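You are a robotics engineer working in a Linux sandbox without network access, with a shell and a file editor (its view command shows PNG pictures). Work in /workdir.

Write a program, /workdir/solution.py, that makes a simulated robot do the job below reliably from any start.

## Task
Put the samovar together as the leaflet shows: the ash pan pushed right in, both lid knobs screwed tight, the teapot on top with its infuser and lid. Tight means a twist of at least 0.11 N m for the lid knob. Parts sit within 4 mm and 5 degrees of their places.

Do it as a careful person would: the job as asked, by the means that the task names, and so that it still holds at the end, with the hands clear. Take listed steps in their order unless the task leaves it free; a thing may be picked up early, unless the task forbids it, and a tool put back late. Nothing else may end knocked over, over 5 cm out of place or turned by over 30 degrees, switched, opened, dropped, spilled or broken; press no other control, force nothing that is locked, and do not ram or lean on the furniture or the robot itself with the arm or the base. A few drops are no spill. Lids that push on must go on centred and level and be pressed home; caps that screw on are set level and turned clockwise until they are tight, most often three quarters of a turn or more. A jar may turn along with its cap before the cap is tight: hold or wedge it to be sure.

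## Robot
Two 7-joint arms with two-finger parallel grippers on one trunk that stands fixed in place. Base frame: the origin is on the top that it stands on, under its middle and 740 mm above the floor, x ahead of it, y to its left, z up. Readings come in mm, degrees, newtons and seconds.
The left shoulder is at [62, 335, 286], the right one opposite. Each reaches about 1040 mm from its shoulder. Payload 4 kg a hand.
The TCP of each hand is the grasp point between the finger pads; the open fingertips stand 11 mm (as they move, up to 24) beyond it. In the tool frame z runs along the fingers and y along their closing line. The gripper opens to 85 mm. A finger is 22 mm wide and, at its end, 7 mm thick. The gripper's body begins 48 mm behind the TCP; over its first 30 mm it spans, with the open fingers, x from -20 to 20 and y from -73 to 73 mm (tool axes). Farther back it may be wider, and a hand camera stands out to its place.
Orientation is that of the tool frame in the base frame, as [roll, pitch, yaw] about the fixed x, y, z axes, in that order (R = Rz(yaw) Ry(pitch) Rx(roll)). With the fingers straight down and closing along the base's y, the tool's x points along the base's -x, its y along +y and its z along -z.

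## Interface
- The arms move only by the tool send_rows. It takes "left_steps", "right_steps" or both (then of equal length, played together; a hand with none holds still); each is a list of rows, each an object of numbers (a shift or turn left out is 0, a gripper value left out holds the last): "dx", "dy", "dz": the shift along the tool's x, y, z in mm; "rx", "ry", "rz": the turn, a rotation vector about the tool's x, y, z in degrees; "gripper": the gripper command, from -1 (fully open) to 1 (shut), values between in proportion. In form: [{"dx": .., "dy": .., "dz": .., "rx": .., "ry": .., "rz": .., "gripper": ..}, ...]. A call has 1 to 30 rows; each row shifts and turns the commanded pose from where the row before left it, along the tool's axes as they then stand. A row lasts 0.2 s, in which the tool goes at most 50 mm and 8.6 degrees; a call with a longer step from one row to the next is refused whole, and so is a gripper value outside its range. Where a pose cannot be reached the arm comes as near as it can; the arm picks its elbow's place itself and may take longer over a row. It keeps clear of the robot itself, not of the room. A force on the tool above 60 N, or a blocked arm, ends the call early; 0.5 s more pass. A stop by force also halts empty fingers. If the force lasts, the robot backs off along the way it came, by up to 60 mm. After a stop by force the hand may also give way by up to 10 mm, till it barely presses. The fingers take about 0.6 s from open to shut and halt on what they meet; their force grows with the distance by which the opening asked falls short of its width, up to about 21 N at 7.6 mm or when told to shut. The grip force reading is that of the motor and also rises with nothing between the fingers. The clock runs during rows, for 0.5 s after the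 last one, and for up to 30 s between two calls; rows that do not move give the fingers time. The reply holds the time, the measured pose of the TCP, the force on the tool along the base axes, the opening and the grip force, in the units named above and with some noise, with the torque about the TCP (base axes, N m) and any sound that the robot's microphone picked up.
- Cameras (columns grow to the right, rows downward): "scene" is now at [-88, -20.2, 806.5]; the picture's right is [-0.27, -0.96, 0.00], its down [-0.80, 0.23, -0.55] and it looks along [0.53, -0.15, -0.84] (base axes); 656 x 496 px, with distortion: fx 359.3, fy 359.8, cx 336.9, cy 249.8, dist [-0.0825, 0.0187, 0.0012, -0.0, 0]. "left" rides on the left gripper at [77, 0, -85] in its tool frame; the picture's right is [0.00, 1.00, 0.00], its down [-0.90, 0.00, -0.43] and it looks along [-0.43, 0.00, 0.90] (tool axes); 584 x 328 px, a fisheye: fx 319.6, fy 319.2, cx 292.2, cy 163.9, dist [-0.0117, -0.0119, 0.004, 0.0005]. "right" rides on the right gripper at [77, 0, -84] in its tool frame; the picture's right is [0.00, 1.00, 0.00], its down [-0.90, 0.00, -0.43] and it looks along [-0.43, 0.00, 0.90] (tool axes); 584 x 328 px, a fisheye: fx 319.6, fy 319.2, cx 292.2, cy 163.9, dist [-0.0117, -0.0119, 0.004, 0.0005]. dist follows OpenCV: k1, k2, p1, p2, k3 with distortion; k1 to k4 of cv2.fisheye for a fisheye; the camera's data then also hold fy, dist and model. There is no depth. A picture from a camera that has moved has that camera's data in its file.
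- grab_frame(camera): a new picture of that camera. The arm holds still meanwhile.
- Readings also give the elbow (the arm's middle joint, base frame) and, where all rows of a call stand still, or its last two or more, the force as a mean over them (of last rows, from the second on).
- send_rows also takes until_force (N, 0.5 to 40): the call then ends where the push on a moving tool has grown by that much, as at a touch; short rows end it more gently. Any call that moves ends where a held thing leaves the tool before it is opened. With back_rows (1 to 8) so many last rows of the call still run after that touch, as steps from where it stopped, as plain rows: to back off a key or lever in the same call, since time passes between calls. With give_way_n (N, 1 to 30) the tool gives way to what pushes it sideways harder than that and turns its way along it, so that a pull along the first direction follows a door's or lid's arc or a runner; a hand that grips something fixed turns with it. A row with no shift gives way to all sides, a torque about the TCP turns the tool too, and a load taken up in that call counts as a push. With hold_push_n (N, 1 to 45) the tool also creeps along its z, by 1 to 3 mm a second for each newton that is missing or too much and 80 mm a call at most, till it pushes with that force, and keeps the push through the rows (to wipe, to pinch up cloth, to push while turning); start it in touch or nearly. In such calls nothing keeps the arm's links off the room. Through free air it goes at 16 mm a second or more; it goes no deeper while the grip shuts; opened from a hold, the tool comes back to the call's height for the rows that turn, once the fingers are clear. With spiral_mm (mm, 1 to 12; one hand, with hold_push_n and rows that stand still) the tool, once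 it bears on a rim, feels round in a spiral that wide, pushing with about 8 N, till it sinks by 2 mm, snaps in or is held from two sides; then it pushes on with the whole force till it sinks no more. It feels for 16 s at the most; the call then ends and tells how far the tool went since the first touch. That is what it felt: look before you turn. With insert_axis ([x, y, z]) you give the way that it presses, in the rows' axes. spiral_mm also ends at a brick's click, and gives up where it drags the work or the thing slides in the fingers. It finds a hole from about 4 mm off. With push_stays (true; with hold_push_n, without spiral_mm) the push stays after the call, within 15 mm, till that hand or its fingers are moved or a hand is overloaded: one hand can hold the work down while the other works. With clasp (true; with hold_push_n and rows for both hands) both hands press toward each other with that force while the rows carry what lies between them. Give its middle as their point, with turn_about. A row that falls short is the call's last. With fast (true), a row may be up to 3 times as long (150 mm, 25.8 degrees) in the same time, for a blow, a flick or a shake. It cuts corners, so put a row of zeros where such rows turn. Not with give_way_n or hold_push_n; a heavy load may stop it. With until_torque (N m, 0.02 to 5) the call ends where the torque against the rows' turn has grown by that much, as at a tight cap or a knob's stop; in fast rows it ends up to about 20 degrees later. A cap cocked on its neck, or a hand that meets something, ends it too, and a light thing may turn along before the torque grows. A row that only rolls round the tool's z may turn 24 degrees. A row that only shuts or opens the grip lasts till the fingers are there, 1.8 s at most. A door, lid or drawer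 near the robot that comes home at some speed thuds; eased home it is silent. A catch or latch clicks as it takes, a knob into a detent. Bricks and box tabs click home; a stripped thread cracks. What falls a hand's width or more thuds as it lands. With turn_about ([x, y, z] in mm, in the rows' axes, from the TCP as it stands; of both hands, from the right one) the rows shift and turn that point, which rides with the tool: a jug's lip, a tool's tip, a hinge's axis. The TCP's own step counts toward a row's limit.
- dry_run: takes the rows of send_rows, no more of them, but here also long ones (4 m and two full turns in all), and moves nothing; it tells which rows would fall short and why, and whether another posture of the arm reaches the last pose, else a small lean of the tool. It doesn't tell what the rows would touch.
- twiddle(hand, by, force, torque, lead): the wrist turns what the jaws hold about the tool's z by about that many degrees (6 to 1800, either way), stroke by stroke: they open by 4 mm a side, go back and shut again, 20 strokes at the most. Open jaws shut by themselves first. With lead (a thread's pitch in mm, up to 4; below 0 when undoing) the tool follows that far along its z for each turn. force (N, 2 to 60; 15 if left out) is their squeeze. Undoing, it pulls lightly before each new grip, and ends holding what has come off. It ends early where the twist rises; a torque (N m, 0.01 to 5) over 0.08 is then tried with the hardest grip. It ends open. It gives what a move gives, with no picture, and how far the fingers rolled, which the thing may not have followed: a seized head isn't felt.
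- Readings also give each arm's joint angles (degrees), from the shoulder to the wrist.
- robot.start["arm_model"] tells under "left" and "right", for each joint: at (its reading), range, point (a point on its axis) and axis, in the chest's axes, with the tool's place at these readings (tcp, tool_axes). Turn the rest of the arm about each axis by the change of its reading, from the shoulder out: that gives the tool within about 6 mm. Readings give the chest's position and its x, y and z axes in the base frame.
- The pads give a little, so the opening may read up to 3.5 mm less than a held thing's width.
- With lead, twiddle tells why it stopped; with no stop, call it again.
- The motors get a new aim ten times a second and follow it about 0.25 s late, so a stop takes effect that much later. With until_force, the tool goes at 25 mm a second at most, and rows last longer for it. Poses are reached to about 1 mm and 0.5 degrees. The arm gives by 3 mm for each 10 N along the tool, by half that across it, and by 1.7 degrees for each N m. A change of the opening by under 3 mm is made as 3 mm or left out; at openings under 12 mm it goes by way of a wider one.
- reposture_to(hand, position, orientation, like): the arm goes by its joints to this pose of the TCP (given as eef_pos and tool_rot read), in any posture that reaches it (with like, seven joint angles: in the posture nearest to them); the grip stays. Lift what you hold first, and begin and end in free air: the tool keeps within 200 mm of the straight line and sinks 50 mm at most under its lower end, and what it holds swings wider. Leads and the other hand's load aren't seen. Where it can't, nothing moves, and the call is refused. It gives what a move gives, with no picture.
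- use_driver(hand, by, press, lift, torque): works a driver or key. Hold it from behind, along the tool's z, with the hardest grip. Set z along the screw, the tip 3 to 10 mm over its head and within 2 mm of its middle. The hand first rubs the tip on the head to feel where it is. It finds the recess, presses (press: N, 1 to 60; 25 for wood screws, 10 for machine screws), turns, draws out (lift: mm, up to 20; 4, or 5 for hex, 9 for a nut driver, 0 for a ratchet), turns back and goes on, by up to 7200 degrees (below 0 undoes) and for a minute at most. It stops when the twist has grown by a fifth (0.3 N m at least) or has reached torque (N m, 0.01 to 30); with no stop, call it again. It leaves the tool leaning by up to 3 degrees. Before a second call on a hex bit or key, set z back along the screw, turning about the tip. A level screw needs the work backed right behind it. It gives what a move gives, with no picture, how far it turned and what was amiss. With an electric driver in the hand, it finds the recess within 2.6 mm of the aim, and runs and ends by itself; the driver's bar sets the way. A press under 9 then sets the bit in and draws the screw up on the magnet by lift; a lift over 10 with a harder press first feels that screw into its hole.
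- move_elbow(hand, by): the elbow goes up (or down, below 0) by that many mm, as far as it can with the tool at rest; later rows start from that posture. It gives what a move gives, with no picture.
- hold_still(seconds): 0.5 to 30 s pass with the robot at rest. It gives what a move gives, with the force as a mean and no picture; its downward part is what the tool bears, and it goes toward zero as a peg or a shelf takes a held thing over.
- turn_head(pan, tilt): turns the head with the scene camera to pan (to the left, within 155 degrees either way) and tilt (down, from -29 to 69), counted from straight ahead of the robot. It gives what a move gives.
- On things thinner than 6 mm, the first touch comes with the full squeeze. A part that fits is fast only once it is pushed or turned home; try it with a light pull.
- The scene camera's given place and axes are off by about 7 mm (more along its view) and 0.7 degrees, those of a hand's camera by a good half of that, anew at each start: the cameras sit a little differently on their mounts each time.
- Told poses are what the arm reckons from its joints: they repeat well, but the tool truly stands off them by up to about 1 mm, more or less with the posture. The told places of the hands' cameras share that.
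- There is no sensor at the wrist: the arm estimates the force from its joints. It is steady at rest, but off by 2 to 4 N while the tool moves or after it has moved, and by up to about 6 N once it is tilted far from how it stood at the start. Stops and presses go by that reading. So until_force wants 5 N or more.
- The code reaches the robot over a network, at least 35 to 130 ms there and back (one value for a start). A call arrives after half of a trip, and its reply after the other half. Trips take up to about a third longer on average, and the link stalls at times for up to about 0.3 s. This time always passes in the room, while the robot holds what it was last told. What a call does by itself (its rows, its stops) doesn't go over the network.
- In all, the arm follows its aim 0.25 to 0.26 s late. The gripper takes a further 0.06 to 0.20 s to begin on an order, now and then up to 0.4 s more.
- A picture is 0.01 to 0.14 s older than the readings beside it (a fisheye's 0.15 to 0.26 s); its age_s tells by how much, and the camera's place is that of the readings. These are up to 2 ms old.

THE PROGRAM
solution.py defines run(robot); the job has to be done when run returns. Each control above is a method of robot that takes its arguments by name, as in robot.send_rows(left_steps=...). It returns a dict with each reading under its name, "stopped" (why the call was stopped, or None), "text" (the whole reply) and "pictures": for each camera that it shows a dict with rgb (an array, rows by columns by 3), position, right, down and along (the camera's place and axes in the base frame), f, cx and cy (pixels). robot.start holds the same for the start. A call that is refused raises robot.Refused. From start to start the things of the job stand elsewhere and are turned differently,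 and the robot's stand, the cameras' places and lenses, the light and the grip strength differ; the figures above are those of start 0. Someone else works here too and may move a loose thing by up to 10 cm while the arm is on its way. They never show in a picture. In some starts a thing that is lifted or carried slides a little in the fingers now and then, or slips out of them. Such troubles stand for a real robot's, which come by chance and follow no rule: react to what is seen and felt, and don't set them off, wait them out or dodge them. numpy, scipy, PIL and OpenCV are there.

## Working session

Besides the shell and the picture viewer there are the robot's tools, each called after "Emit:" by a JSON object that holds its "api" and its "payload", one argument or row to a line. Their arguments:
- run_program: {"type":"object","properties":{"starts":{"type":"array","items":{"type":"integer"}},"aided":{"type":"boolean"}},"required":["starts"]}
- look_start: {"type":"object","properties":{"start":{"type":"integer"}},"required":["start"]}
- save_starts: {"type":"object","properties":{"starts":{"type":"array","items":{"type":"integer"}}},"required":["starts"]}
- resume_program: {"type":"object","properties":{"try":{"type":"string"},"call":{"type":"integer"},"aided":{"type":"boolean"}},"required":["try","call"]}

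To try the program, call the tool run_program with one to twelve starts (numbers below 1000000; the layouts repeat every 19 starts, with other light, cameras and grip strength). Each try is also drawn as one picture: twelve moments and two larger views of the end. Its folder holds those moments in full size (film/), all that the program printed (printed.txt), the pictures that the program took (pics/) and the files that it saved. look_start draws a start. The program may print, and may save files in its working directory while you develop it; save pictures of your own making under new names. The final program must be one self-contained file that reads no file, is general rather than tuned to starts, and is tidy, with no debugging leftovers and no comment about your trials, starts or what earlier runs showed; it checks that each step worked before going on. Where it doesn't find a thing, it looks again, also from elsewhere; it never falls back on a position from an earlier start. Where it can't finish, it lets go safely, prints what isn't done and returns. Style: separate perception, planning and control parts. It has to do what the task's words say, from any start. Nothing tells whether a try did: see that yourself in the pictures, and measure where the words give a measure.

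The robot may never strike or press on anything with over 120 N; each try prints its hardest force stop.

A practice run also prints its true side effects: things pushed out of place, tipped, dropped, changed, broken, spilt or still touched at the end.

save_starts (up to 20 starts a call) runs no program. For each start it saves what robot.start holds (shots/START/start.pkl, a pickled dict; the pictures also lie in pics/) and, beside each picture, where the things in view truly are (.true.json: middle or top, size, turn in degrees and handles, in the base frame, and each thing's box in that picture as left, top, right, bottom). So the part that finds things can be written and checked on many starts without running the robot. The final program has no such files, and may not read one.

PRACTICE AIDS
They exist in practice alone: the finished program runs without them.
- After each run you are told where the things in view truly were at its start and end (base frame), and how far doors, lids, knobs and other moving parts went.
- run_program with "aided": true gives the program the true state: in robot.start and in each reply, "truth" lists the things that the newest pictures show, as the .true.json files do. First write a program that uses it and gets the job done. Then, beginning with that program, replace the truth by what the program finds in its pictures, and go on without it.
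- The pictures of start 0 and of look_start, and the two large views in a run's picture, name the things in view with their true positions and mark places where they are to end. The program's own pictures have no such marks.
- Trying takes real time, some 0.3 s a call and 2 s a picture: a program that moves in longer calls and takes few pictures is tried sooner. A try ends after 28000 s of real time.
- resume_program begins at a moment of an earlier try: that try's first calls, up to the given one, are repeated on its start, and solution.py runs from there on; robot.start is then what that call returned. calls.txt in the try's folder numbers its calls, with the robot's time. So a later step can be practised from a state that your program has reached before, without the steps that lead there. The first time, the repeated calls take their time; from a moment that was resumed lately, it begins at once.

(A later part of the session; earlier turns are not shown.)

```bash
cd /workdir && cat src/f_vision.py
```

```text
from e_camera import *  # DEV


class Faces:
    """Samples of one thing's surface that a picture should show, and the share of the thing that they are."""

    def __init__(self, picture, things, name):
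        shape, T = SHAPES[kind_of(name)], things[name]
        corners = picture.project(apply(T, shape.skin))
        low, high = corners.min(0) - 2, corners.max(0) + 2
        self.step = max(1.0, np.sqrt(np.prod(high - low) / 1000))
        pixels = np.mgrid[low[0]:high[0]:self.step, low[1]:high[1]:self.step].reshape(2, -1).T
        rays = picture.rays(pixels)
        depth, material, _ = shape.cast(apply(inverse(T), picture.eye), rays @ T[:3, :3])
        hit = np.flatnonzero(np.isfinite(depth))
        others = {each: pose for each, pose in things.items() if each != name}
        seen = hit[(cast_all(others, picture.eye, rays[hit])[0] > depth[hit] - 2) & picture.shows_at(pixels[hit], depth[hit])]
        self.points, self.pixels = picture.eye + rays[seen] * depth[seen, None], pixels[seen]
        self.material, self.share = material[seen], len(seen) / max(len(hit), 1)


class Edges:
    """Samples of one thing's edges that a picture should show."""

    def __init__(self, picture, things, name, spacing=None):
        shape, T, eye = SHAPES[kind_of(name)], things[name], picture.eye
        size = picture.pixel_size(apply(T, shape.centre))
        points, tangents = shape.edges(apply(inverse(T), eye), size * (spacing or np.clip(shape.radius / size / 20, 1.5, 4)))
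        points, tangents = apply(T, points), tangents @ T[:3, :3].T
        sides = np.cross(unit(points - eye), tangents)
        keep = picture.shows(points) & (np.linalg.norm(sides, axis=1) > 0.3)
        points, tangents, sides = points[keep], tangents[keep], unit(sides[keep])
        rays = unit(np.vstack([unit(points - eye) + way * sides for way in (-3e-4, 3e-4)]))
        depth, material, normal, _ = (np.array(np.split(each, 2)) for each in cast_all(things, eye, rays))
        depth = depth - np.linalg.norm(points - eye, axis=1)
        sharp = (np.abs(depth[0] - depth[1]) > 3) | (material[0] != material[1])
        keep = (depth.max(0) > -1.5) & (np.abs(depth.min(0)) < 5) & (sharp | (np.sum(normal[0] * normal[1], 1) < 0.7))
        self.materials, self.worth = material[:, keep], np.where(sharp, CONTRAST[material[0], material[1]], 0.15)[keep]
        self.lay(picture, points[keep], tangents[keep])

    def lay(self, picture, points, tangents):
        """Finds where the samples lie in the picture and how they run there."""
        self.picture, self.points, self.pixels = picture, points, picture.project(points)
        sides = unit(np.cross(points - picture.eye, tangents))
        self.along = unit(picture.project(points + 0.01 * tangents) - self.pixels)
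        across = (picture.project(points + 0.01 * sides) - self.pixels) / 0.01
        across -= self.along * np.sum(across * self.along, 1, keepdims=True)
        self.across, self.slopes = unit(across), sides * np.linalg.norm(across, axis=1, keepdims=True)
        self.direction = np.round(np.arctan2(across[:, 1], across[:, 0]) * 6 / np.pi).astype(int) % 6

    def matches(self, reach):
        """Where steps in colour lie across each sample, in pixels, and how much each looks like that edge."""
        picture, s = self.picture, np.arange(-reach - 1.5, reach + 1.51, 0.5)
        line = self.pixels[:, None] + self.across[:, None] * s[:, None]
        lines = np.array([sample(picture.light, line + k * self.along[:, None]) for k in (-1, 0, 1)])
        light = lines.mean(0)
        step = np.linalg.norm(light[:, 2:] - light[:, :-2], axis=2)
        slant = np.linalg.norm(lines[2] - lines[0], axis=2)[:, 3:-3] / 2
        before, peak, after = step[:, 1:-3], step[:, 2:-2], step[:, 3:-1]
        strength = (peak - slant) / (light[:, 3:-3].mean(2) + 0.005) ** 0.55
        shown = picture.shows_at(line[:, 3:-3], np.linalg.norm(self.points - picture.eye, axis=1)[:, None])
        strength *= (peak >= before) & (peak > after) & shown
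        tint = sample(picture.tints, line)
        colours = suits(tint[:, :-6], self.materials[0, :, None]) + suits(tint[:, 6:], self.materials[1, :, None])
        offsets = s[3:-3] + np.clip(0.25 * (before - after) / np.minimum(before - 2 * peak + after, -1e-9), -0.3, 0.3)
        return offsets, np.clip((strength - 0.03) / 0.2, 0, 2) ** 0.7 * (0.3 + 0.35 * colours)

    def rates(self, pivot):
        """How many pixels the samples move for each shift and turn of the pivot's frame."""
        turning = np.radians(np.cross(self.points - pivot[:3, 3], self.slopes))
        return np.hstack([self.slopes @ pivot[:3, :3], turning @ pivot[:3, :3]])


class PadEdges(Edges):
    """Samples of the edges of the finger pads, as the hand's own camera sees them."""

    def __init__(self, picture):
        lines = PAD_LINES + (0, picture.opening / 2, finger_tip(picture.opening))
        lines = apply(picture.tool, np.vstack([lines, lines * (1, -1, 1)]))
        points, tangents = along_lines(lines, 1.0)
        self.materials, self.worth = np.full((2, len(points)), ANY), np.ones(len(points))
        self.lay(picture.unmasked(), points, tangents)


@dataclass
class Group:
    """Things that move as one, and how far they may be off in shifts and turns of the pivot's frame."""
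    names: list
    pivot: np.ndarray
    freedom: tuple
    focus: float = np.inf  # edges farther than this from the pivot count little


def screw(x):
    return pose(x[:3], Rotation.from_rotvec(x[3:], degrees=True).as_matrix())


def adjust(pictures, things, groups, reaches=(5, 2.5), mount=np.zeros(6)):
    """Moves the groups till their edges lie on those in the pictures. Given a freedom, the camera's mount moves too."""
    spread, start = np.concatenate([*(group.freedom for group in groups), mount]) + 1e-4, dict(things)
    x, things, mounted = np.zeros(len(spread)), dict(things), [picture.T for picture in pictures]
    for reach in reaches:
        rows = []
        for picture, (k, group) in itertools.product(pictures, enumerate(groups)):
            for name in group.names:
                edges = Edges(picture, things, name)
                J = np.zeros((len(edges.points), len(x)))
                J[:, 6 * k:6 * k + 6], J[:, -6:] = edges.rates(group.pivot), -edges.rates(picture.T)
                found, strength = edges.matches(reach)
                near = np.exp(-np.sum((edges.points - group.pivot[:3, 3]) ** 2, 1) / group.focus ** 2)
                rows.append((J, found + (J @ x)[:, None], strength, edges.worth * (0.05 + near)))
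        for picture in (picture for picture in pictures if mount.any() and picture.tool is not None):
            edges = PadEdges(picture)
            J = np.hstack([np.zeros((len(edges.points), len(x) - 6)), -edges.rates(picture.T)])
            found, strength = edges.matches(min(reach, 3))
            found, strength = (np.pad(each, ((0, 0), (0, rows[0][1].shape[1] - strength.shape[1]))) for each in
                               np.broadcast_arrays(found, strength))
            rows.append((J, found + (J @ x)[:, None], strength, edges.worth))
        J, offsets, strengths, worth = map(np.concatenate, zip(*rows))
        for width in np.geomspace(reach * 0.7, 0.6, 10):
            odds = strengths * np.exp(-0.5 * ((offsets - (J @ x)[:, None]) / width) ** 2)
            odds *= (worth / (odds.sum(1) + 0.15))[:, None]
            x = np.linalg.solve(J.T @ (J * odds.sum(1)[:, None]) + np.diag(spread ** -2.0), J.T @ np.sum(odds * offsets, 1))
        for k, group in enumerate(groups):
            change = group.pivot @ screw(x[6 * k:6 * k + 6]) @ inverse(group.pivot)
            things.update({name: change @ start[name] for name in group.names})
        for picture, T in zip(pictures, mounted):
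            picture.T = T @ screw(x[-6:])
    return things


@dataclass
class Verdict:
    """How much of a thing is in view, and how well its edges and colours agree with the picture."""
    share: float
    edges: float
    colours: float

    @property
    def quality(self):
        return self.edges * self.colours

    @property
    def found(self):
        return self.share > 0.35 and self.quality > 0.5 + 0.15 * (1 - self.share)


def judge(picture, things, name):
    faces, edges = Faces(picture, things, name), Edges(picture, things, name)
    if len(faces.points) < 10 or len(edges.points) < 10:
        return Verdict(0.0, 0.0, 0.0)
    offsets, strengths = edges.matches(2.0)
    support = np.minimum(2 * strengths, 1) * np.exp(-0.5 * (offsets / 1.2) ** 2)
    colours = suits(sample(picture.tints, faces.pixels), faces.material)
    return Verdict(faces.share, np.average(support.max(1), weights=edges.worth), colours.mean())


def edge_maps(picture):
    """For each of six directions and each pixel, what speaks for an edge."""
    smooth = cv2.GaussianBlur(picture.rgb, (0, 0), 0.7)
    dx, dy = (cv2.Sobel(smooth, -1, *way, scale=1 / 8) / (smooth.mean(2, keepdims=True) + 0.2) for way in ((1, 0), (0, 1)))
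    steps = [np.abs(dx * np.cos(a) + dy * np.sin(a)).max(2) for a in np.arange(6, dtype=np.float32) * np.pi / 6]
    return np.array([cv2.GaussianBlur(np.clip(18 * (step - across) - 0.2, 0, 1.3), (0, 0), 0.8) - 0.25
                     for step, across in zip(steps, steps[3:] + steps[:3])])


def shift_to_pads(pictures):
    """The shift of a hand's camera, in its own frame, with which the pads are where its pictures show them."""
    picture, edges = pictures[0], PadEdges(pictures[0])
    maps = np.sum([edge_maps(each) for each in pictures], 0)
    shifts = np.mgrid[-10:10.1:0.8, -10:10.1:0.8, -15:15.1:1.5].reshape(3, -1).T
    pixels = picture.project(edges.points - (shifts @ picture.T[:3, :3].T)[:, None])
    scores = sum(sample(maps[i], pixels[:, edges.direction == i]).sum(1) for i in range(6))
    return pose(shifts[scores.argmax()])


SEEDS = dict(boiler=2, lid=2, infuser=8, knob=5, handle=5)


class Evidence:
    """For each pixel, what speaks for each material and for edges of six directions, beyond the things known."""

    def __init__(self, picture, world):
        self.picture = picture
        self.likely = np.array([likelihood(picture.tints, material) for material in range(ANY)])
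        self.known = np.logaddexp(self.likely[TABLE], -2.5)
        T, half = world.table
        top = apply(T, np.mgrid[-1:1:40j, -1:1:40j, 0:1].reshape(3, -1).T * [*(half - 8), 0])
        self.clear = picture.open & picture.silhouette([top])
        self.steps, self.stack = edge_maps(picture), None
        for name, T in in_sight(world.things):
            self.explain(name, T)

    def explain(self, name, T):
        covered = self.picture.outline_of(SHAPES[kind_of(name)], T, 1)
        if name == "block":
            self.known[covered] = np.logaddexp(self.likely[WOOD][covered], -2.5)
            self.steps[:, covered] *= 0.5
        else:
            self.clear &= ~covered
        self.stack = None

    def at(self, channels, pixels):
        if self.stack is None:
            self.stack = np.concatenate([np.clip((self.likely - self.known) / 2, -1, 1), self.steps]) * self.clear
            self.stack[[STEEL, CREAM]] = 0
            self.stack[:, [0, -1]] = self.stack[:, :, [0, -1]] = 0
        height, width = self.clear.shape
        columns, rows = (np.clip(pixels[..., i] + 0.5, 0, end - 1).astype(np.int32) for i, end in enumerate((width, height)))
        return self.stack.ravel()[(channels * height + rows) * width + columns]

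    def slide(self, kind, T, step, count):
        """The best of the poses that lie on a level grid about T, after its score."""
        picture, things = self.picture.unmasked(), {kind: T}
        faces = Faces(picture, things, kind)
        edges = Edges(picture, things, kind, 1.5 * faces.step)
        plain = faces.material < ANY
        points, channels = np.vstack([faces.points[plain], edges.points]), np.r_[faces.material[plain], ANY + edges.direction]
        weights = np.r_[np.full(plain.sum(), faces.step), 5 * edges.worth] * faces.step
        offsets = step * np.mgrid[-count:count + 1, -count:count + 1].reshape(2, -1).T
        pixels = picture.project(points)
        rates = np.array([(picture.project(points + axis) - pixels).ravel() for axis in (X, Y)])
        scores = self.at(channels, pixels + (offsets @ rates).reshape(len(offsets), -1, 2)) @ weights
        return scores.max(), moved(T, [*offsets[scores.argmax()], 0])

    def best_near(self, kind, rest, spot, span):
        """The best pose of a part that rests in that way within span of a spot on its floor, after its score."""
        shape, size, upright = SHAPES[kind], self.picture.pixel_size(spot), rest[0] % 180 == rest[1] % 180 == 0
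        period = 360 if not upright else 0 if REPEATS[kind] == ROUND else 360 / REPEATS[kind]
        step, bulky = max(1.3 * size, span / 10), upright and kind in ("boiler", "lid", "teapot")
        rounds = [(np.arange(0, period, 60 if bulky else 20), step, int(span / step) + 1), ([-7, 0, 7], step / 2.5, 4)]
        rounds += [(np.arange(0, period, 10), step / 6, 1)] * bulky + [([-3, 0, 3], step / 6, 3)]
        score, T = 0.0, resting(kind, rest, spot[0], spot[1], 0, spot[2])
        for yaws, step, count in rounds:
            about = pose(T[:3, 3] if bulky else apply(T, shape.centre))
            tries = [self.slide(kind, about @ turn(Z, yaw) @ inverse(about) @ T, step, count) for yaw in (yaws if period else [0])]
            score, T = max(tries, key=lambda found: found[0])
            if score < 0:
                break
        return score, T

    def seeds(self, kind, world):
        """Spots on the table or the block where the part's colours gather."""
        shape, (T, half), cell = SHAPES[kind], world.table, 4.0
        grid = apply(T, np.mgrid[-half[0]:half[0]:cell, -half[1]:half[1]:cell, 0:1].transpose(1, 2, 3, 0)[:, :, 0])
        grid[..., 2] = world.floor(grid)
        pixels = self.picture.project(grid + shape.centre[2] * Z)
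        signs = np.maximum(0, np.max([self.at(material, pixels) for material in SIGNS[kind]], 0))
        busy = np.maximum(0, np.max([self.at(ANY + direction, pixels) for direction in range(6)], 0))
        signs, busy = (ndimage.gaussian_filter(each, shape.radius / cell / 3.5) for each in (signs, busy))
        signs *= np.minimum(1, 12 * busy)
        peaks = (signs == ndimage.maximum_filter(signs, int(1.5 * shape.radius / cell) | 1)) & (signs > 0.05)
        return grid[peaks][np.argsort(-signs[peaks])]


def level_group(world, name, slack=8.0, yaw=10.0):
    """A thing on its own, free to shift and turn on its floor."""
    return Group([name], pose(world.middle(name)), (slack, slack, 0, 0, 0, yaw))


def discover(picture, world, names, fallen=()):
    """Looks all over the table for these things, and returns the poses of those that it finds."""
    evidence, found, world = Evidence(picture, world), {}, world.changed()

    def candidates(name):
        kind = kind_of(name)
        for spot in evidence.seeds(kind, world)[:SEEDS.get(kind, 3)]:
            for rest in RESTS[kind][:None if kind in (*fallen, "knob") else 1]:
                score, T = evidence.best_near(kind, rest, spot, SHAPES[kind].radius * 0.6 + 6)
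                for flip in FLIPS.get(kind, [0]) if score > 0 else []:
                    there = world.changed(**{name: T @ turn(Z, flip)})
                    things = adjust([picture], there.things, [level_group(there, name)], (4, 2))
                    verdict = judge(picture, things, name)
                    if verdict.found and world.has_place(name, things[name]):
                        yield evidence.slide(kind, things[name], 0.0, 0)[0] * verdict.quality ** 2, name, things[name]

    for batch in (["boiler"], ["lid", "block", "teapot"], ["ring", "potlid", "pan", "insert"], ["infuser", "knob", "handle"]):
        for _ in range(2):
            wanted = {kind_of(name): name for name in reversed(names) if kind_of(name) in batch and name not in found}
            offers = sorted((offer for name in wanted.values() for offer in candidates(name)), key=lambda offer: -offer[0])
            for _, name, T in offers:
                if name not in found and world.has_place(name, T):
                    found[name] = world.things[name] = T
                    evidence.explain(name, T)
            if not offers:
                break
    return found


def find_leaflet(pictures, world):
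    """Where the leaflet's rows of drawings match best: how many of the twelve do, and its pose."""
    panels = np.array([(x, y, 0) for y in (220, 131, 40) for x in (-147, -49, 49, 147)])
    hues = np.array([1, 1, 1, 1, 1, 1, 1, 1, -1, -1, 1, 1])
    marks = apply(LEAFLET_FACE, panels[:, None] + [(-8, -8, 0), (8, -8, 0), (0, 8, 0), (-44, 0, 0), (44, 0, 0)])
    layers = []
    for picture in pictures:
        shown = picture.open & ~np.any([picture.outline_of(SHAPES[kind_of(name)], T, 2) for name, T in in_sight(world.things)
                                        if name != "leaflet"], 0)
        layers.append(np.dstack([picture.tints[..., 0], suits(picture.tints, CREAM), shown]).astype(np.float32))

    def match(spots, R):
        scores = []
        for picture, layer in zip(pictures, layers):
            red, paper, shown = np.moveaxis(sample(layer, picture.project(spots[:, None, None] + marks @ R.T)), -1, 0)
            ink = np.clip(hues * (red[..., :3].mean(-1) - red[..., 3:].mean(-1)) / (0.09 + 0.04 * hues), 0, 1)
            facing = (picture.eye - spots - R @ LEAFLET_FACE[:3, 3]) @ R @ LEAFLET_FACE[:3, 2] > 30
            scores.append((1.5 * ink * paper[..., 3:].min(-1) - 0.5) * shown.min(-1) * facing[:, None])
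        total = np.sum(scores, (0, 2))
        return total.max(), np.max(scores, 0)[total.argmax()].sum(), pose(spots[total.argmax()], R)

    T, half = world.table
    back = np.mgrid[100 - half[0]:half[0] - 100:16, 0:half[1] - 60:16, 0:1].reshape(3, -1).T
    best = max((match(apply(T, back * side), T[:3, :3] @ rotation(Z, 90 - 90 * side + yaw))
                for side in (1, -1) for yaw in range(-42, 43, 6)), key=lambda found: found[0])[2]
    near = np.mgrid[-20:21:4, -20:21:4, 0:1].reshape(3, -1).T + best[:3, 3]
    return max((match(near, best[:3, :3] @ rotation(Z, yaw)) for yaw in range(-6, 7)), key=lambda found: found[0])[1:]
```

```bash
cd /workdir && cat src/f_watch.py; cat dev/simplan.py dev/replay.py dev/show.py dev/vt.py dev/ed.py; cat runs/016_start2/printed.txt | cut -c1-220
```

```text
from f_vision import *  # DEV

NAMES = ["boiler", "block"] + [seat.name for seat in SEATS]
HAND_MOUNT = np.array([2.5, 2.5, 4.5, 0.4, 0.4, 0.4])
HEAD_MOUNT = np.array([6, 6, 9, 0.8, 0.8, 0.8])


class Watcher:
    """Keeps the world up to date from pictures."""

    def __init__(self):
        self.world = World()
        self.mounts, self.whites = {}, {}
        self.grain = {}  # for each thing, the size of a pixel where it was last measured
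        self.lost, self.fallen = set(), set()
        self.drawings = 0.0  # how many of the leaflet's drawings were made out
        self.spots = np.mgrid[-200:1200:35, -900:900:35, 12:13].reshape(3, -1).T.astype(float)
        self.searched = np.zeros(len(self.spots), bool)

    def picture(self, camera, data, bodies):
        """A picture with the robot masked out. Each body holds an arm's balls, its tool's pose and its opening."""
        picture = Picture(camera, data, self.mounts.get(camera, np.eye(4)))
        for hand, (balls, tool, opening) in bodies.items():
            picture.hide_balls(balls[:14] if hand == camera else balls)
            if hand == camera:
                picture.tool, picture.opening = tool, opening
                if hand not in self.mounts:
                    self.mounts[hand] = shift_to_pads([picture])
                    picture.T = picture.told @ self.mounts[hand]
                picture.hide_fingers()
        if self.world.table is not None:
            picture.balance(self.world, self.whites.get(camera))
            self.whites[camera] = picture.white
        return picture

    def missing(self):
        return [name for name in NAMES if name not in self.world.things or name in self.lost]

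    def note(self, picture, name, T):
        self.world.things[name] = T
        self.grain[name] = picture.pixel_size(self.world.middle(name))
        self.lost.discard(name)

    def lose(self, name, fell=False):
        self.lost.add(name)
        self.fallen |= {kind_of(name)} if fell else set()
        self.searched[:] = False

    def read_room(self, pictures):
        """Finds the table, the larger things, the leaflet and the wall."""
        world = self.world
        world.table = find_table([picture for picture in pictures if picture.camera == "scene"])
        for picture in pictures:
            picture.balance(world)
            wanted = [name for name in ("boiler", "lid") if name not in world.things]
            for name, T in discover(picture, world, wanted).items() if wanted else ():
                self.note(picture, name, T)
        self.drawings, world.things["leaflet"] = find_leaflet(pictures, world)
        world.things["wall"] = wall_behind(world.table, world.things["leaflet"])

    def sight_boiler(self, picture):
        """Finds the boiler anew, before anything is fitted to it."""
        found = discover(picture, World(table=self.world.table), ["boiler"])
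        if found and picture.pixel_size(found["boiler"][:3, 3]) < 0.8 * self.grain.get("boiler", np.inf):
            self.note(picture, "boiler", found["boiler"])
        return bool(found)

    def calibrate_hand(self, pictures):
        """Finds how a hand's camera sits on its mount from several views of the boiler, and which way that faces."""
        bare, trials = World(table=self.world.table), []
        mount = self.mounts[pictures[0].camera] @ shift_to_pads(pictures)
        for picture in pictures:
            picture.T = picture.told @ mount
            picture.hide_fingers()
        evidences = [Evidence(picture, bare) for picture in pictures]
        boiler = [Group(["boiler"], self.world.things["boiler"], (8, 8, 0, 0, 0, 5))]
        things = adjust(pictures, {"boiler": boiler[0].pivot}, boiler, (12, 6), HAND_MOUNT)
        for flip in FLIPS["boiler"]:
            T = things["boiler"] @ turn(Z, flip)
            trials.append((sum(each.slide("boiler", T, 0.0, 0)[0] * each.picture.pixel_size(T[:3, 3]) ** 2 for each in evidences), T))
        things = adjust(pictures, {"boiler": max(trials, key=lambda trial: trial[0])[1]}, boiler, (4, 2), HAND_MOUNT)
        if np.median([judge(picture, things, "boiler").quality for picture in pictures]) < 0.45:
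            raise Trouble("the views of the boiler don't agree")
        self.mounts[pictures[0].camera] = inverse(pictures[0].told) @ pictures[0].T
        self.note(pictures[-1], "boiler", things["boiler"])

    def calibrate_head(self, pictures):
        """Finds how the scene camera sits from the things that the hands have seen; forgets what only it has seen."""
        picture, world = pictures[-1], self.world
        found = discover(picture, World(table=world.table), ["boiler"])
        if found:
            ways = [apply(T, (0, 0, 120)) - picture.eye for T in (found["boiler"], world.things["boiler"])]
            picture.T = pose(picture.eye, swing(*ways) @ picture.T[:3, :3])
        self.world = world = world.changed(**{name: None for name, grain in self.grain.items() if grain > 1.8})
        adjust([picture], world.things, [Group(list(set(NAMES) & set(world.things)), np.eye(4), np.zeros(6))], (6, 3, 2), HEAD_MOUNT)
        self.mounts["scene"] = inverse(picture.told) @ picture.T
        for each in pictures:
            each.T = each.told @ self.mounts["scene"]

    def review(self, picture, leave=()):
        """Checks the loose things that a picture shows, and looks in it for those that are missing."""
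        world, absent, sought = self.world, set(), [name for name in self.missing() if name not in leave]
        for name in set(NAMES[1:]) - {*world.fitted, *leave, *sought}:
            if Faces(picture, world.things, name).share > 0.6:
                things = adjust([picture], world.things, [level_group(world, name, 3, 4)], (4, 2))
                verdict, finer = judge(picture, things, name), self.grain[name] / picture.pixel_size(world.middle(name))
                if verdict.quality < 0.3:
                    absent.add(name)
                if name in absent or finer > 1.5 or (finer > 0.8 and not verdict.found):
                    sought.append(name)
                elif finer > 0.8:
                    self.note(picture, name, things[name])
        found = discover(picture, world.changed(**dict.fromkeys(sought)), sought, self.fallen) if sought else {}
        for name, T in found.items():
            alikes = [each for each in sought if kind_of(each) == kind_of(name)]
            name = min(alikes, key=lambda each: self.strangeness(each, T, each in absent))
            self.note(picture, name, T)
            sought.remove(name)
        for name in absent.intersection(sought):
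            self.lose(name)
        spots, rays = self.spots, unit(self.spots - picture.eye)
        distance = np.linalg.norm(spots - picture.eye, axis=1)
        self.searched |= picture.shows(spots) & (distance < 520) & (cast_all(world.things, picture.eye, rays)[0] > distance - 40)

    def strangeness(self, name, T, absent):
        """How unlikely it is that the thing seen at T is the one of that name."""
        if name not in self.world.things:
            return 60.0
        distance = np.linalg.norm(apply(T, SHAPES[kind_of(name)].centre) - self.world.middle(name))
        return min(distance, 50.0) if absent or name in self.lost else distance

    def spot_to_search(self, name):
        """Where to look next for a thing; None when all of the table has been searched."""
        left = ~self.searched & (self.world.inside_table(self.spots) > 0)
        left &= self.world.changed(**{name: None}).room(self.spots[:, None], 0.0) > 5
        if not left.any():
            return None
        likely = self.world.middle(name if name in self.world.things else "boiler")
        spots = self.spots[left]
        worth = np.exp(-cdist(spots, spots, "sqeuclidean") / 130 ** 2) @ np.exp(-np.linalg.norm(spots - likely, axis=1) / 150)
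        return spots[worth.argmax()]

    def give_up_on(self, spot):
        self.searched |= np.linalg.norm(self.spots - spot, axis=1) < 80

    def measure(self, pictures, name):
        """Measures a loose part from close by."""
        world, kind = self.world, kind_of(name)
        T = world.things[name]
        steady = T[2, 2] > 0.999 and abs(T[2, 3]) < 1
        group = Group([name], pose(world.middle(name)), (3, 3, 0, 0, 0, 6) if steady else (3, 3, 1.5, 2, 2, 6))
        things = adjust(pictures, world.things, [group], (6, 3, 2))
        verdicts = [judge(picture, things, name) for picture in pictures]
        if not any(verdict.found for verdict in verdicts) or any(v.share > 0.5 and v.quality < 0.3 for v in verdicts):
            self.lose(name)
            raise Trouble(f"the {kind} is not where it was")
        self.note(pictures[-1], name, things[name])

    def follow_samovar(self, picture, focus=None):
        """Measures the boiler and all that is fitted to it as one, with most weight about a point."""
        world = self.world
        names, top = ["boiler", *world.fitted], "lid" if "lid" in world.fitted else "boiler"
        if Faces(picture, world.things, top).share < 0.1:
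            return
        things = world.things
        for wide in (False, True):
            if wide:
                T = things[top]
                evidence = Evidence(picture, world.changed(**dict.fromkeys(names)))
                for span in (110, 20):
                    spot = np.append(apply(T, SHAPES[top].centre)[:2], things[top][2, 3])
                    T = evidence.best_near(top, (0, 0), spot, span)[1]
                change = nearest_alike(top, T, things[top]) @ inverse(things[top])
                things = {**things, **{name: change @ things[name] for name in names}}
            pivot = things["boiler"] if focus is None else pose(focus)
            fitted = adjust([picture], things, [Group(names, things["boiler"], (5, 5, 0, 0, 0, 3))], (7, 3))
            fitted = adjust([picture], fitted, [Group(names, pivot, (1, 1, 0, 0, 0, 0.5), 45.0)], (2,))
            if judge(picture, fitted, top).quality > (0.5 if wide else 0.4):
                world.things.update(fitted)
                return
        raise Trouble("the samovar is not where it was")

    def in_fingers(self, picture, name, tool, held):
        """How the part in the fingers seems to lie in the tool's frame; None if it can't be made out."""
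        best = None
        for dx, dz in [(0, 0), (0, 6), (0, 12), (5, 3), (-5, 3), (0, -5)]:
            things = {**self.world.things, name: tool @ shift(dx, 0, dz) @ held}
            things = adjust([picture], things, [Group([name], tool @ shift(z=15), (4, 0.4, 4, 0.5, 8, 0.5))], (7, 3, 2))
            quality = judge(picture, things, name).quality
            if quality > (best[0] if best else 0.4):
                best = quality, inverse(tool) @ things[name]
            if quality > 0.62:
                break

    def apart(self, picture, name, A, B):
        """By how many pixels the edges of a thing at two poses lie apart."""
        edges = Edges(picture, {name: A}, name)
        moves = picture.project(apply(B @ inverse(A), edges.points)) - edges.pixels
        return np.sqrt(np.sum(edges.worth * np.sum(moves * edges.across, 1) ** 2) / (edges.worth.sum() + 1e-6))

    def inspect(self, pictures, name):
        """Measures a part that was just let go of; False if it is not there."""
        world = self.world
        freedom = (2, 2, 1.5, 2, 2, 4)
        things = adjust(pictures, world.things, [Group([name], pose(world.middle(name)), freedom)], (7, 3, 2))
        if max(judge(picture, things, name).quality for picture in pictures) < 0.4:
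            return False
        self.note(pictures[-1], name, things[name])
        return True
from tw import *
from e_camera import *
np.set_printoptions(suppress=True,linewidth=200)
tabs=pickle.load(open('/workdir/dev/tables.pkl','rb'))
def world_of(s):
    th=truth_things(s)
    w=World();w.things.update(th);w.table=tabs[s];w.things['wall']=wall_behind(w.table,th['leaflet']);return w
def sim(s,w=None,verbose=True):
    st=pickle.load(open(f'/workdir/shots/{s}/start.pkl','rb'));A=arms_of(st)
    w=w or world_of(s);P=Planner(A);q={h:np.array(st[h+'_joint angles']) for h in HANDS}
    P.choose_parks(w,q);print('==',s,'boiler',w.things['boiler'][:2,3].round(),'slot faces',round(heading(-w.things['boiler'][:3,1])),'leaflet',w.things['leaflet'][:2,3].round(),'parks',P.parks['left'][0],P.parks['right'][0]);q=dict(P.parks);tot=0;bad=0
    for seat in SEATS[:1] if sys.argv[1]=='p' else SEATS:
        if seat.name not in w.things: continue
        goal=w.things['boiler']@pose(seat.place)
        for k in range(5):
            t0=time.time();name=seat.name
            t=P.next_transfer(w,name,goal,seat,q)
            if t is None:
                r=P.make_way(w,name,goal,seat,q)
                if r is None: print('  NO PLAN',name,round(time.time()-t0,1));bad+=1;break
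                t=r;name=t.name
            t1=time.time();h=t.hand;o=other(h)
            r0=P.route(w,o,q[o],P.parks[o],hand_balls(85),q[h]) if np.abs(q[o]-P.parks[o]).max()>1 else [q[o]]
            tt=0 if r0 is None else np.abs(np.diff([q[o],*r0],axis=0)).max(1).sum()
            q[o]=P.parks[o]
            r1=P.route(w,h,q[h],t.pick.q,hand_balls(t.grip.spread))
            w2=w.changed(**{name:None})
            r2=P.route(w2,h,t.pick.path[-1],t.place.q,np.vstack([hand_balls(t.grip.width),load_balls(kind_of(name),inverse(t.grip.T))]))
            L=[None if r is None else (len(r),int(np.abs(np.diff([a,*r],axis=0)).max(1).sum())) for a,r in ((q[h],r1),(t.pick.path[-1],r2))]
            tot+=tt+sum(l[1] for l in L if l);fail=r0 is None or None in L
            w.things[name]=t.place.T@inverse(t.grip.T);q[h]=t.place.path[-1];bad+=fail
            if verbose or fail or t.cost>80 or t1-t0>6 or (not t.seated and 'knob' not in name): print('  %-8s %-5s %s lean %4d cost %3d (%2d %2d) %s  plan %.1f route %.1f'%(name,h,'seat' if t.seated else str(w.middle(name).round()),t.grip.lean,t.cost,t.pick.cost,t.place.cost,L,t1-t0,time.time()-t1),t.pick.q.round(),t.place.q.round(),'ROUTEFAIL' if fail else '')
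            if t.place.brace: print('     brace',round(t.place.brace.cost),t.place.brace.q.round(),'y',round(t.grip.T[1,3]),'route',P.route(w.changed(pan=None),o,q[o],t.place.brace.q,hand_balls(60),t.place.q) is not None)
            if t.seated: break
        w.fitted.append(seat.name)
    print('  joint travel time',round(tot/15),'bad',bad)
if __name__=='__main__':
    for s in map(int,sys.argv[2:]): sim(s,verbose=sys.argv[1] in 'vp')
# replay.py run_dir [opts]: feeds the recorded replies to the current source (open loop)
import sys,pickle,subprocess,glob
sys.path[:0]=['/workdir/dev','/workdir/src']
def records(d):
    f=open(glob.glob('/workdir/runs/%s*/rec.pkl'%d)[0],'rb')
    while True:
        try: yield pickle.load(f)
        except EOFError: return
class Fake:
    class Refused(Exception): pass
    def __init__(s,d): s.it=records(d);s.start=next(s.it)[2]
    def __getattr__(s,k):
        def f(**a):
            x=next(s.it,None)
            if x is None or x[0]!=k: raise SystemExit('diverged: %s vs %s'%(k,x and x[0]))
            if isinstance(x[2],str): raise s.Refused(x[2])
            return x[2]
        return f
def load(src=None):
    G={'__name__':'sol'};import types;m=types.ModuleType('sol');sys.modules['sol']=m;G=m.__dict__
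    for f in [src] if src else sorted(glob.glob('/workdir/src/[a-z]_*.py')):
        t=''.join('\n' if l.rstrip().endswith('# DEV') else l for l in open(f)).split('\nimport sys\n')[0]
        exec(compile(t,f,'exec'),G)
    return G
if __name__=='__main__':
    import harness
    harness.wrap(load(),sys.argv[2:],False)(Fake(sys.argv[1]))
import sys;sys.path.insert(0,'/workdir/dev')
from replay import *
import numpy as np
a,b=int(sys.argv[2]),int(sys.argv[3])
for i,(k,args,r) in enumerate(records(sys.argv[1])):
    if a<=i<=b:
        s=str(args)
        print(i,k,s[:260],'... n=%s'%[len(v) for v in args.values() if isinstance(v,list)])
        if isinstance(r,str): print('  REFUSED',r);continue
        if k!='grab_frame': print('   ',r['text'][:int(sys.argv[4]) if len(sys.argv)>4 else 900].replace('\n',' | '))
# vision test helpers
from tw import *
from f_vision import *
import warnings;warnings.simplefilter('ignore')
np.set_printoptions(suppress=True,linewidth=200,precision=2)
tabs=pickle.load(open('/workdir/dev/tables.pkl','rb'))
def start(s): return pickle.load(open(f'/workdir/shots/{s}/start.pkl','rb'))
def masked(cam,data,A,q,op,tool=None,mount=np.eye(4)):
    p=Picture(cam,data,mount)
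    for h in HANDS:
        b=A[h].balls(q[h],op[h])
        if h==cam:
            p.hide_balls(b[:14]);p.range[p.outline_of(fingers_shape(op[h]),tool if tool is not None else A[h].tool_pose(q[h]),5)]=0
        else: p.hide_balls(b)
    return p
def start_pic(s,cam):
    st=start(s);A=arms_of(st)
    return masked(cam,st['pictures'][cam],A,{h:np.array(st[h+'_joint angles']) for h in HANDS},{h:85. for h in HANDS})
def overlay(p,things,names=None,sc=2,col=(0,255,0)):
    im=cv2.resize((255*p.rgb[...,::-1]**.8).astype(np.uint8),None,fx=sc,fy=sc,interpolation=cv2.INTER_CUBIC)
    im[cv2.resize(p.open.astype(np.uint8),None,fx=sc,fy=sc,interpolation=0)==0,0]=120
    for n in names or things:
        if n in('mast','wall','head'): continue
        e=Edges(p,things,n)
        for u,w in zip((e.pixels+.5)*sc-.5,e.worth): cv2.circle(im,(int(u[0]*16),int(u[1]*16)),10,col if w>.2 else (255,0,255),-1,cv2.LINE_AA,4)
    return im
def crop(p,things,n,S=300,txt=''):
    sh=SHAPES[kind_of(n)];T=things[n];e=Edges(p,things,n)
    P=p.project(apply(T,sh.hull));c=(P.max(0)+P.min(0))/2;h=(P.max(0)-P.min(0)).max()*.6+4;sc=S/2/h
    M=np.array([[sc,0,S/2-sc*c[0]],[0,sc,S/2-sc*c[1]]])
    im=cv2.warpAffine((255*p.rgb[...,::-1]**.7).astype(np.uint8),M,(S,S),flags=cv2.INTER_CUBIC)
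    for u,w in zip(e.pixels@M[:,:2].T+M[:,2],e.worth): cv2.circle(im,(int(u[0]*16),int(u[1]*16)),13,(0,255,0) if w>.2 else (255,0,255),-1,cv2.LINE_AA,4)
    for i,t in enumerate(txt.split('\n')): cv2.putText(im,t,(3,13+14*i),0,.45,(0,0,0),3);cv2.putText(im,t,(3,13+14*i),0,.45,(0,255,255),1)
    return im
def sheet(ims,cols,out='/tmp/m.png'):
    H=max(i.shape[0] for i in ims);W=max(i.shape[1] for i in ims)
    ims=[cv2.copyMakeBorder(i,0,H-i.shape[0],0,W-i.shape[1],0) for i in ims];ims=ims+[ims[0]*0]*(-len(ims)%cols)
    cv2.imwrite(out,np.vstack([np.hstack(ims[i:i+cols]) for i in range(0,len(ims),cols)]))
def sub(p,*pairs):
    p=p if p[0]=='/' else '/workdir/src/'+p;s=open(p).read()
    for a,b in pairs:
        assert s.count(a)==1,(s.count(a),a)
        s=s.replace(a,b)
    open(p,'w').write(s)
[1 t334 c0] [ 42.57   7.12   0.32 109.15  -0.04  63.73 105.77] 8.022635433040515 [40.]
[6 t345 c1]     send left at [307.  104.1 179.4] err [ 0.4 -0.2 -0.3] F [-1.2  0.2  0.2] op 59.9   
[7 t346 c1] 46.1 [ 1.8 -3.8  1.3]
[8 t347 c1] [307.6 103.5 180. ] [ 0.  -2.1  4.8]
[9 t348 c1] [307.6 103.5 180. ] [ 0.1 -2.2  8.4]
[10 t349 c1] [307.6 103.5 180. ] [-0.8 -1.2 12.8]
[11 t350 c1]     send left at [307.5 103.5 179.9] err [ 0.9 -0.8  6.2] F [-1.4 -0.7 15. ] op 46.1  the arm fell short 
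[11 t350 c1] [307.5 103.5 179.9] [-1.4 -0.7 15. ]
[12 t350 c1] [307.4 103.5 178.8] [-0.9 -0.4 15. ]
[13 t351 c1] [307.4 103.6 177. ] [ 0.  -0.7 15.5]
[14 t352 c1] [307.3 103.4 174.5] [ 0.6 -0.3 13.9]
[15 t353 c1] [307.3 103.5 173.9] [ 0.7 -0.4 14.3]
[0. 0. 0.] F [ 2.81 -0.22 -0.3 ] R [0. 0. 0.] [ 0.47 -0.76 14.2 ] None None [271.0, 82.0, 90.0] 32.0 0 [  41.46 -126.14  -60.  ] 32.0 0
[0.15 2.5  0.  ] F [ 3.23 -0.49 -0.1 ] R [0. 0. 0.] [ 0.52 -0.68 14.1 ] None None
[0.17 5.55 0.4 ] F [ 2.41  0.27 -1.  ] R [0. 0. 0.] [ 0.47 -0.76 14.1 ] None None [271.0, 82.0, 90.0] 32.0 0 [  41.56 -120.31  -60.  ] 32.0 0
[0.11 7.72 0.  ] F [ 2.33 -0.04 -0.6 ] R [0. 0. 0.] [ 0.47 -0.76 14.1 ] None None
[0.73 9.09 0.1 ] F [ 3.29 -2.29 -2.5 ] R [0. 0. 0.] [ 0.55 -0.82 14.1 ] None None [271.0, 82.0, 90.0] 32.0 0 [  42.3  -117.23  -60.  ] 32.0 0
[0.87 9.13 0.1 ] F [ 2.34 -6.06 -0.8 ] R [0. 0. 0.] [ 0.64 -0.87 14.  ] None None
[1.06 9.24 0.3 ] F [ 2.4  -9.75 -0.5 ] R [0. 0. 0.] [ 0.6  -0.73 14.  ] None None [271.0, 82.0, 90.0] 32.0 0 [  42.3  -117.23  -60.  ] 32.0 0
[1.32 9.67 0.5 ] F [  2.04 -12.59  -0.3 ] R [-0.08  0.05  0.  ] [ 0.47 -0.76 14.  ] None None
[ 1.45 12.89  1.  ] F [  1.9  -12.62  -0.2 ] R [-0.15  2.22 -1.9 ] [-0.24  2.63 11.1 ] None None [270.0, 84.0, 90.0] 32.0 0 [  43.36 -115.54  -60.  ] 32.0 1
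[ 1.81 13.84  1.1 ] F [  2.02 -14.7   -0.2 ] R [-0.15  2.22 -1.9 ] [-0.07  2.52 11.  ] None None
[ 1.61 16.92  1.  ] F [  1.77 -14.9    0.7 ] R [-0.15  2.22 -1.9 ] [-0.28  2.77 12.1 ] None None [270.0, 84.0, 90.0] 32.0 0 [  43.26 -111.93  -60.  ] 32.0 1
[ 1.48 19.36  1.2 ] F [  1.14 -14.98  -0.1 ] R [-0.15  2.22 -1.9 ] [-0.07  2.52 10.8 ] None None
[ 1.24 21.98  1.  ] F [  1.95 -14.43   0.4 ] R [-0.15  2.22 -1.9 ] [ 0.01  2.47 10.9 ] None None [270.0, 84.0, 90.0] 32.0 0 [  42.83 -106.95  -60.  ] 32.0 1
[ 1.34 24.04  1.2 ] F [  1.92 -15.23   0.2 ] R [-0.15  2.22 -2.  ] [-0.19  2.71 11.8 ] None None
[ 1.36 27.09  1.1 ] F [  1.33 -13.92   0.4 ] R [-0.15  2.22 -2.  ] [-0.19  2.71 12.  ] None None [270.0, 84.0, 90.0] 32.0 0 [  42.94 -101.12  -60.  ] 32.0 1
[ 1.4  28.84  1.2 ] F [  1.47 -14.25   0.5 ] R [-0.15  2.22 -2.  ] [-0.04  2.38 11.2 ] None None
[ 1.48 31.62  1.2 ] F [  2.05 -13.9    0.3 ] R [-0.09  2.88 -2.6 ] [0.29 3.48 9.5 ] None None [270.0, 84.0, 90.0] 32.0 0 [ 43.36 -96.67 -60.  ] 32.0 1
[ 1.58 34.04  1.2 ] F [  2.31 -13.47   0.3 ] R [-0.09  2.88 -2.6 ] [ 0.37  3.42 10.4 ] None None
[ 1.47 36.7   1.3 ] F [  2.55 -12.91   0.  ] R [-0.09  2.88 -2.7 ] [0.29 3.48 9.9 ] None None [270.0, 84.0, 90.0] 32.0 0 [ 42.94 -91.69 -60.  ] 32.0 1
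[ 1.52 39.61  1.3 ] F [  2.1  -13.81   0.6 ] R [-0.09  2.88 -2.7 ] [0.26 3.25 9.8 ] None None
[ 1.41 41.69  1.3 ] F [  2.1  -13.81   0.1 ] R [-0.09  2.88 -2.7 ] [ 0.17  3.67 10.6 ] None None [270.0, 84.0, 90.0] 32.0 0 [ 42.51 -86.7  -60.  ] 32.0 1
[ 1.42 45.1   1.2 ] F [  0.93 -13.79   0.5 ] R [-0.17  2.94 -2.7 ] [0.26 3.25 9.1 ] None None
[ 1.37 47.49  1.3 ] F [  0.99 -13.71   0.7 ] R [-0.17  2.94 -2.7 ] [0.33 2.98 9.1 ] None None [270.0, 84.0, 90.0] 32.0 0 [ 42.62 -80.87 -60.  ] 32.0 1
[ 1.33 49.87  1.1 ] F [  1.1  -12.95   0.4 ] R [-0.12  3.02 -2.8 ] [ 0.23  3.39 10.3 ] None None
[ 1.63 52.05  1.1 ] F [  1.72 -13.1    0.4 ] R [-0.12  3.02 -2.8 ] [ 0.22  3.75 10.3 ] None None [270.0, 84.0, 90.0] 32.0 0 [ 43.04 -76.42 -60.  ] 32.0 1
[ 1.39 55.26  1.  ] F [  2.   -12.45   0.8 ] R [-0.12  3.02 -2.8 ] [0.2  3.53 9.4 ] None None
[ 1.22 57.25  0.9 ] F [  2.23 -12.48   1.1 ] R [-0.12  3.02 -2.8 ] [0.34 3.56 9.2 ] None None [270.0, 84.0, 90.0] 32.0 0 [ 42.62 -71.44 -60.  ] 32.0 1
[ 1.35 59.53  1.1 ] F [  1.92 -12.4    1.4 ] R [-0.12  3.02 -2.8 ] [0.2  3.53 9.3 ] None None
[ 1.41 63.03  0.9 ] F [  1.9  -12.62   1.7 ] R [-0.12  3.02 -2.9 ] [ 0.25  3.61 10.2 ] None None [270.0, 84.0, 90.0] 32.0 0 [ 42.72 -65.61 -60.  ] 32.0 1
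[ 1.23 65.38  0.9 ] F [  2.08 -13.09   1.9 ] R [-0.12  3.02 -2.9 ] [0.49 3.23 9.1 ] None None
[ 1.47 67.83  1.  ] F [  1.74 -12.88   1.5 ] R [-0.12  3.02 -2.9 ] [0.38 3.06 8.4 ] None None [270.0, 84.0, 90.0] 32.0 0 [ 42.3  -60.63 -60.  ] 32.0 1
[ 1.53 69.44  0.8 ] F [  2.  -13.4   0.7] R [ 0.11  3.94 -3.3 ] [-1.39  5.7  11.6 ] None None
[ 1.68 71.    0.6 ] F [  1.51 -16.27   1.1 ] R [-0.27  5.24 -3.7 ] [-0.12  7.74 10.6 ] None None [268.0, 86.0, 90.0] 32.0 0 [ 43.68 -60.31 -60.  ] 32.0 1
[ 1.87 72.06  0.7 ] F [  1.27 -17.78   0.6 ] R [-0.32  6.09 -4.  ] [-0.05  8.41  8.4 ] None None
[ 2.16 73.65  0.4 ] F [  1.3  -21.33   1.2 ] R [-0.07  7.24 -4.3 ] [ 1.08 10.41 11.4 ] None None [267.0, 88.0, 90.0] 32.0 0 [ 43.68 -60.31 -60.  ] 32.0 0
[ 2.3  75.21  0.  ] F [  0.93 -22.28   1.3 ] R [-0.4   8.03 -4.6 ] [ 0.87 12.9  12.2 ] None None
[ 2.21 76.56  0.  ] F [  0.66 -22.34   0.  ] R [-0.44  8.17 -4.7 ] [ 0.89 13.12 10.4 ] None None [267.0, 89.0, 90.0] 33.0 0 [ 43.68 -60.31 -60.  ] 33.0 0
[ 2.11 80.75  0.2 ] F [  2.43 -19.32  -0.3 ] R [-0.41  8.4  -4.8 ] [ 0.5  14.19 12.3 ] None None
[ 2.   81.89  0.2 ] F [  1.18 -22.08   0.4 ] R [-0.5   8.45 -4.8 ] [ 0.47 14.33 12.8 ] None None [267.0, 89.0, 90.0] 33.0 0 [ 42.83 -59.78 -60.  ] 33.0 0
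[ 2.18 85.19  0.3 ] F [  2.01 -20.95   0.6 ] R [-0.48  8.67 -4.9 ] [ 0.34 13.94 10.5 ] None None
[ 2.15 86.86  0.1 ] F [  1.28 -22.85   0.8 ] R [-0.46  8.89 -5.  ] [ 0.23 14.71 10.8 ] None None [267.0, 89.0, 90.0] 33.0 0 [ 42.83 -59.78 -60.  ] 33.0 0
[ 2.12 86.99  0.1 ] F [  1.79 -19.4   -0.1 ] R [-0.46  8.89 -5.1 ] [-0.13 14.7  10.5 ] None None [267.0, 89.0, 90.0] 33.0 0 [ 42.83 -59.78 -60.  ] 33.0 0
[ 2.18 87.08  0.1 ] F [  4.11 -14.36  -1.1 ] R [-0.46  8.89 -5.1 ] [ 0.52 14.42 10.9 ] None None [267.0, 89.0, 90.0] 33.0 0 [ 42.83 -59.78 -60.  ] 33.0 0
[ 2.12 86.99  0.  ] F [ 5.29 -9.08 -2.5 ] R [-0.39  8.62 -5.  ] [-0.02 13.93 12.2 ] None None [267.0, 89.0, 90.0] 33.0 0 [ 42.83 -59.78 -60.  ] 33.0 0
[ 1.91 86.66  0.  ] F [ 6.04 -6.37 -2.8 ] R [-0.47  8.31 -5.1 ] [ 0.45 13.75 11.3 ] None None [267.0, 89.0, 90.0] 32.0 0 [ 42.83 -59.78 -60.  ] 32.0 0
Not done: pan, handle, insert, lid, knob 1, knob 2, ring, teapot, infuser, potlid
[111 t353 c1] END real 272 s
```

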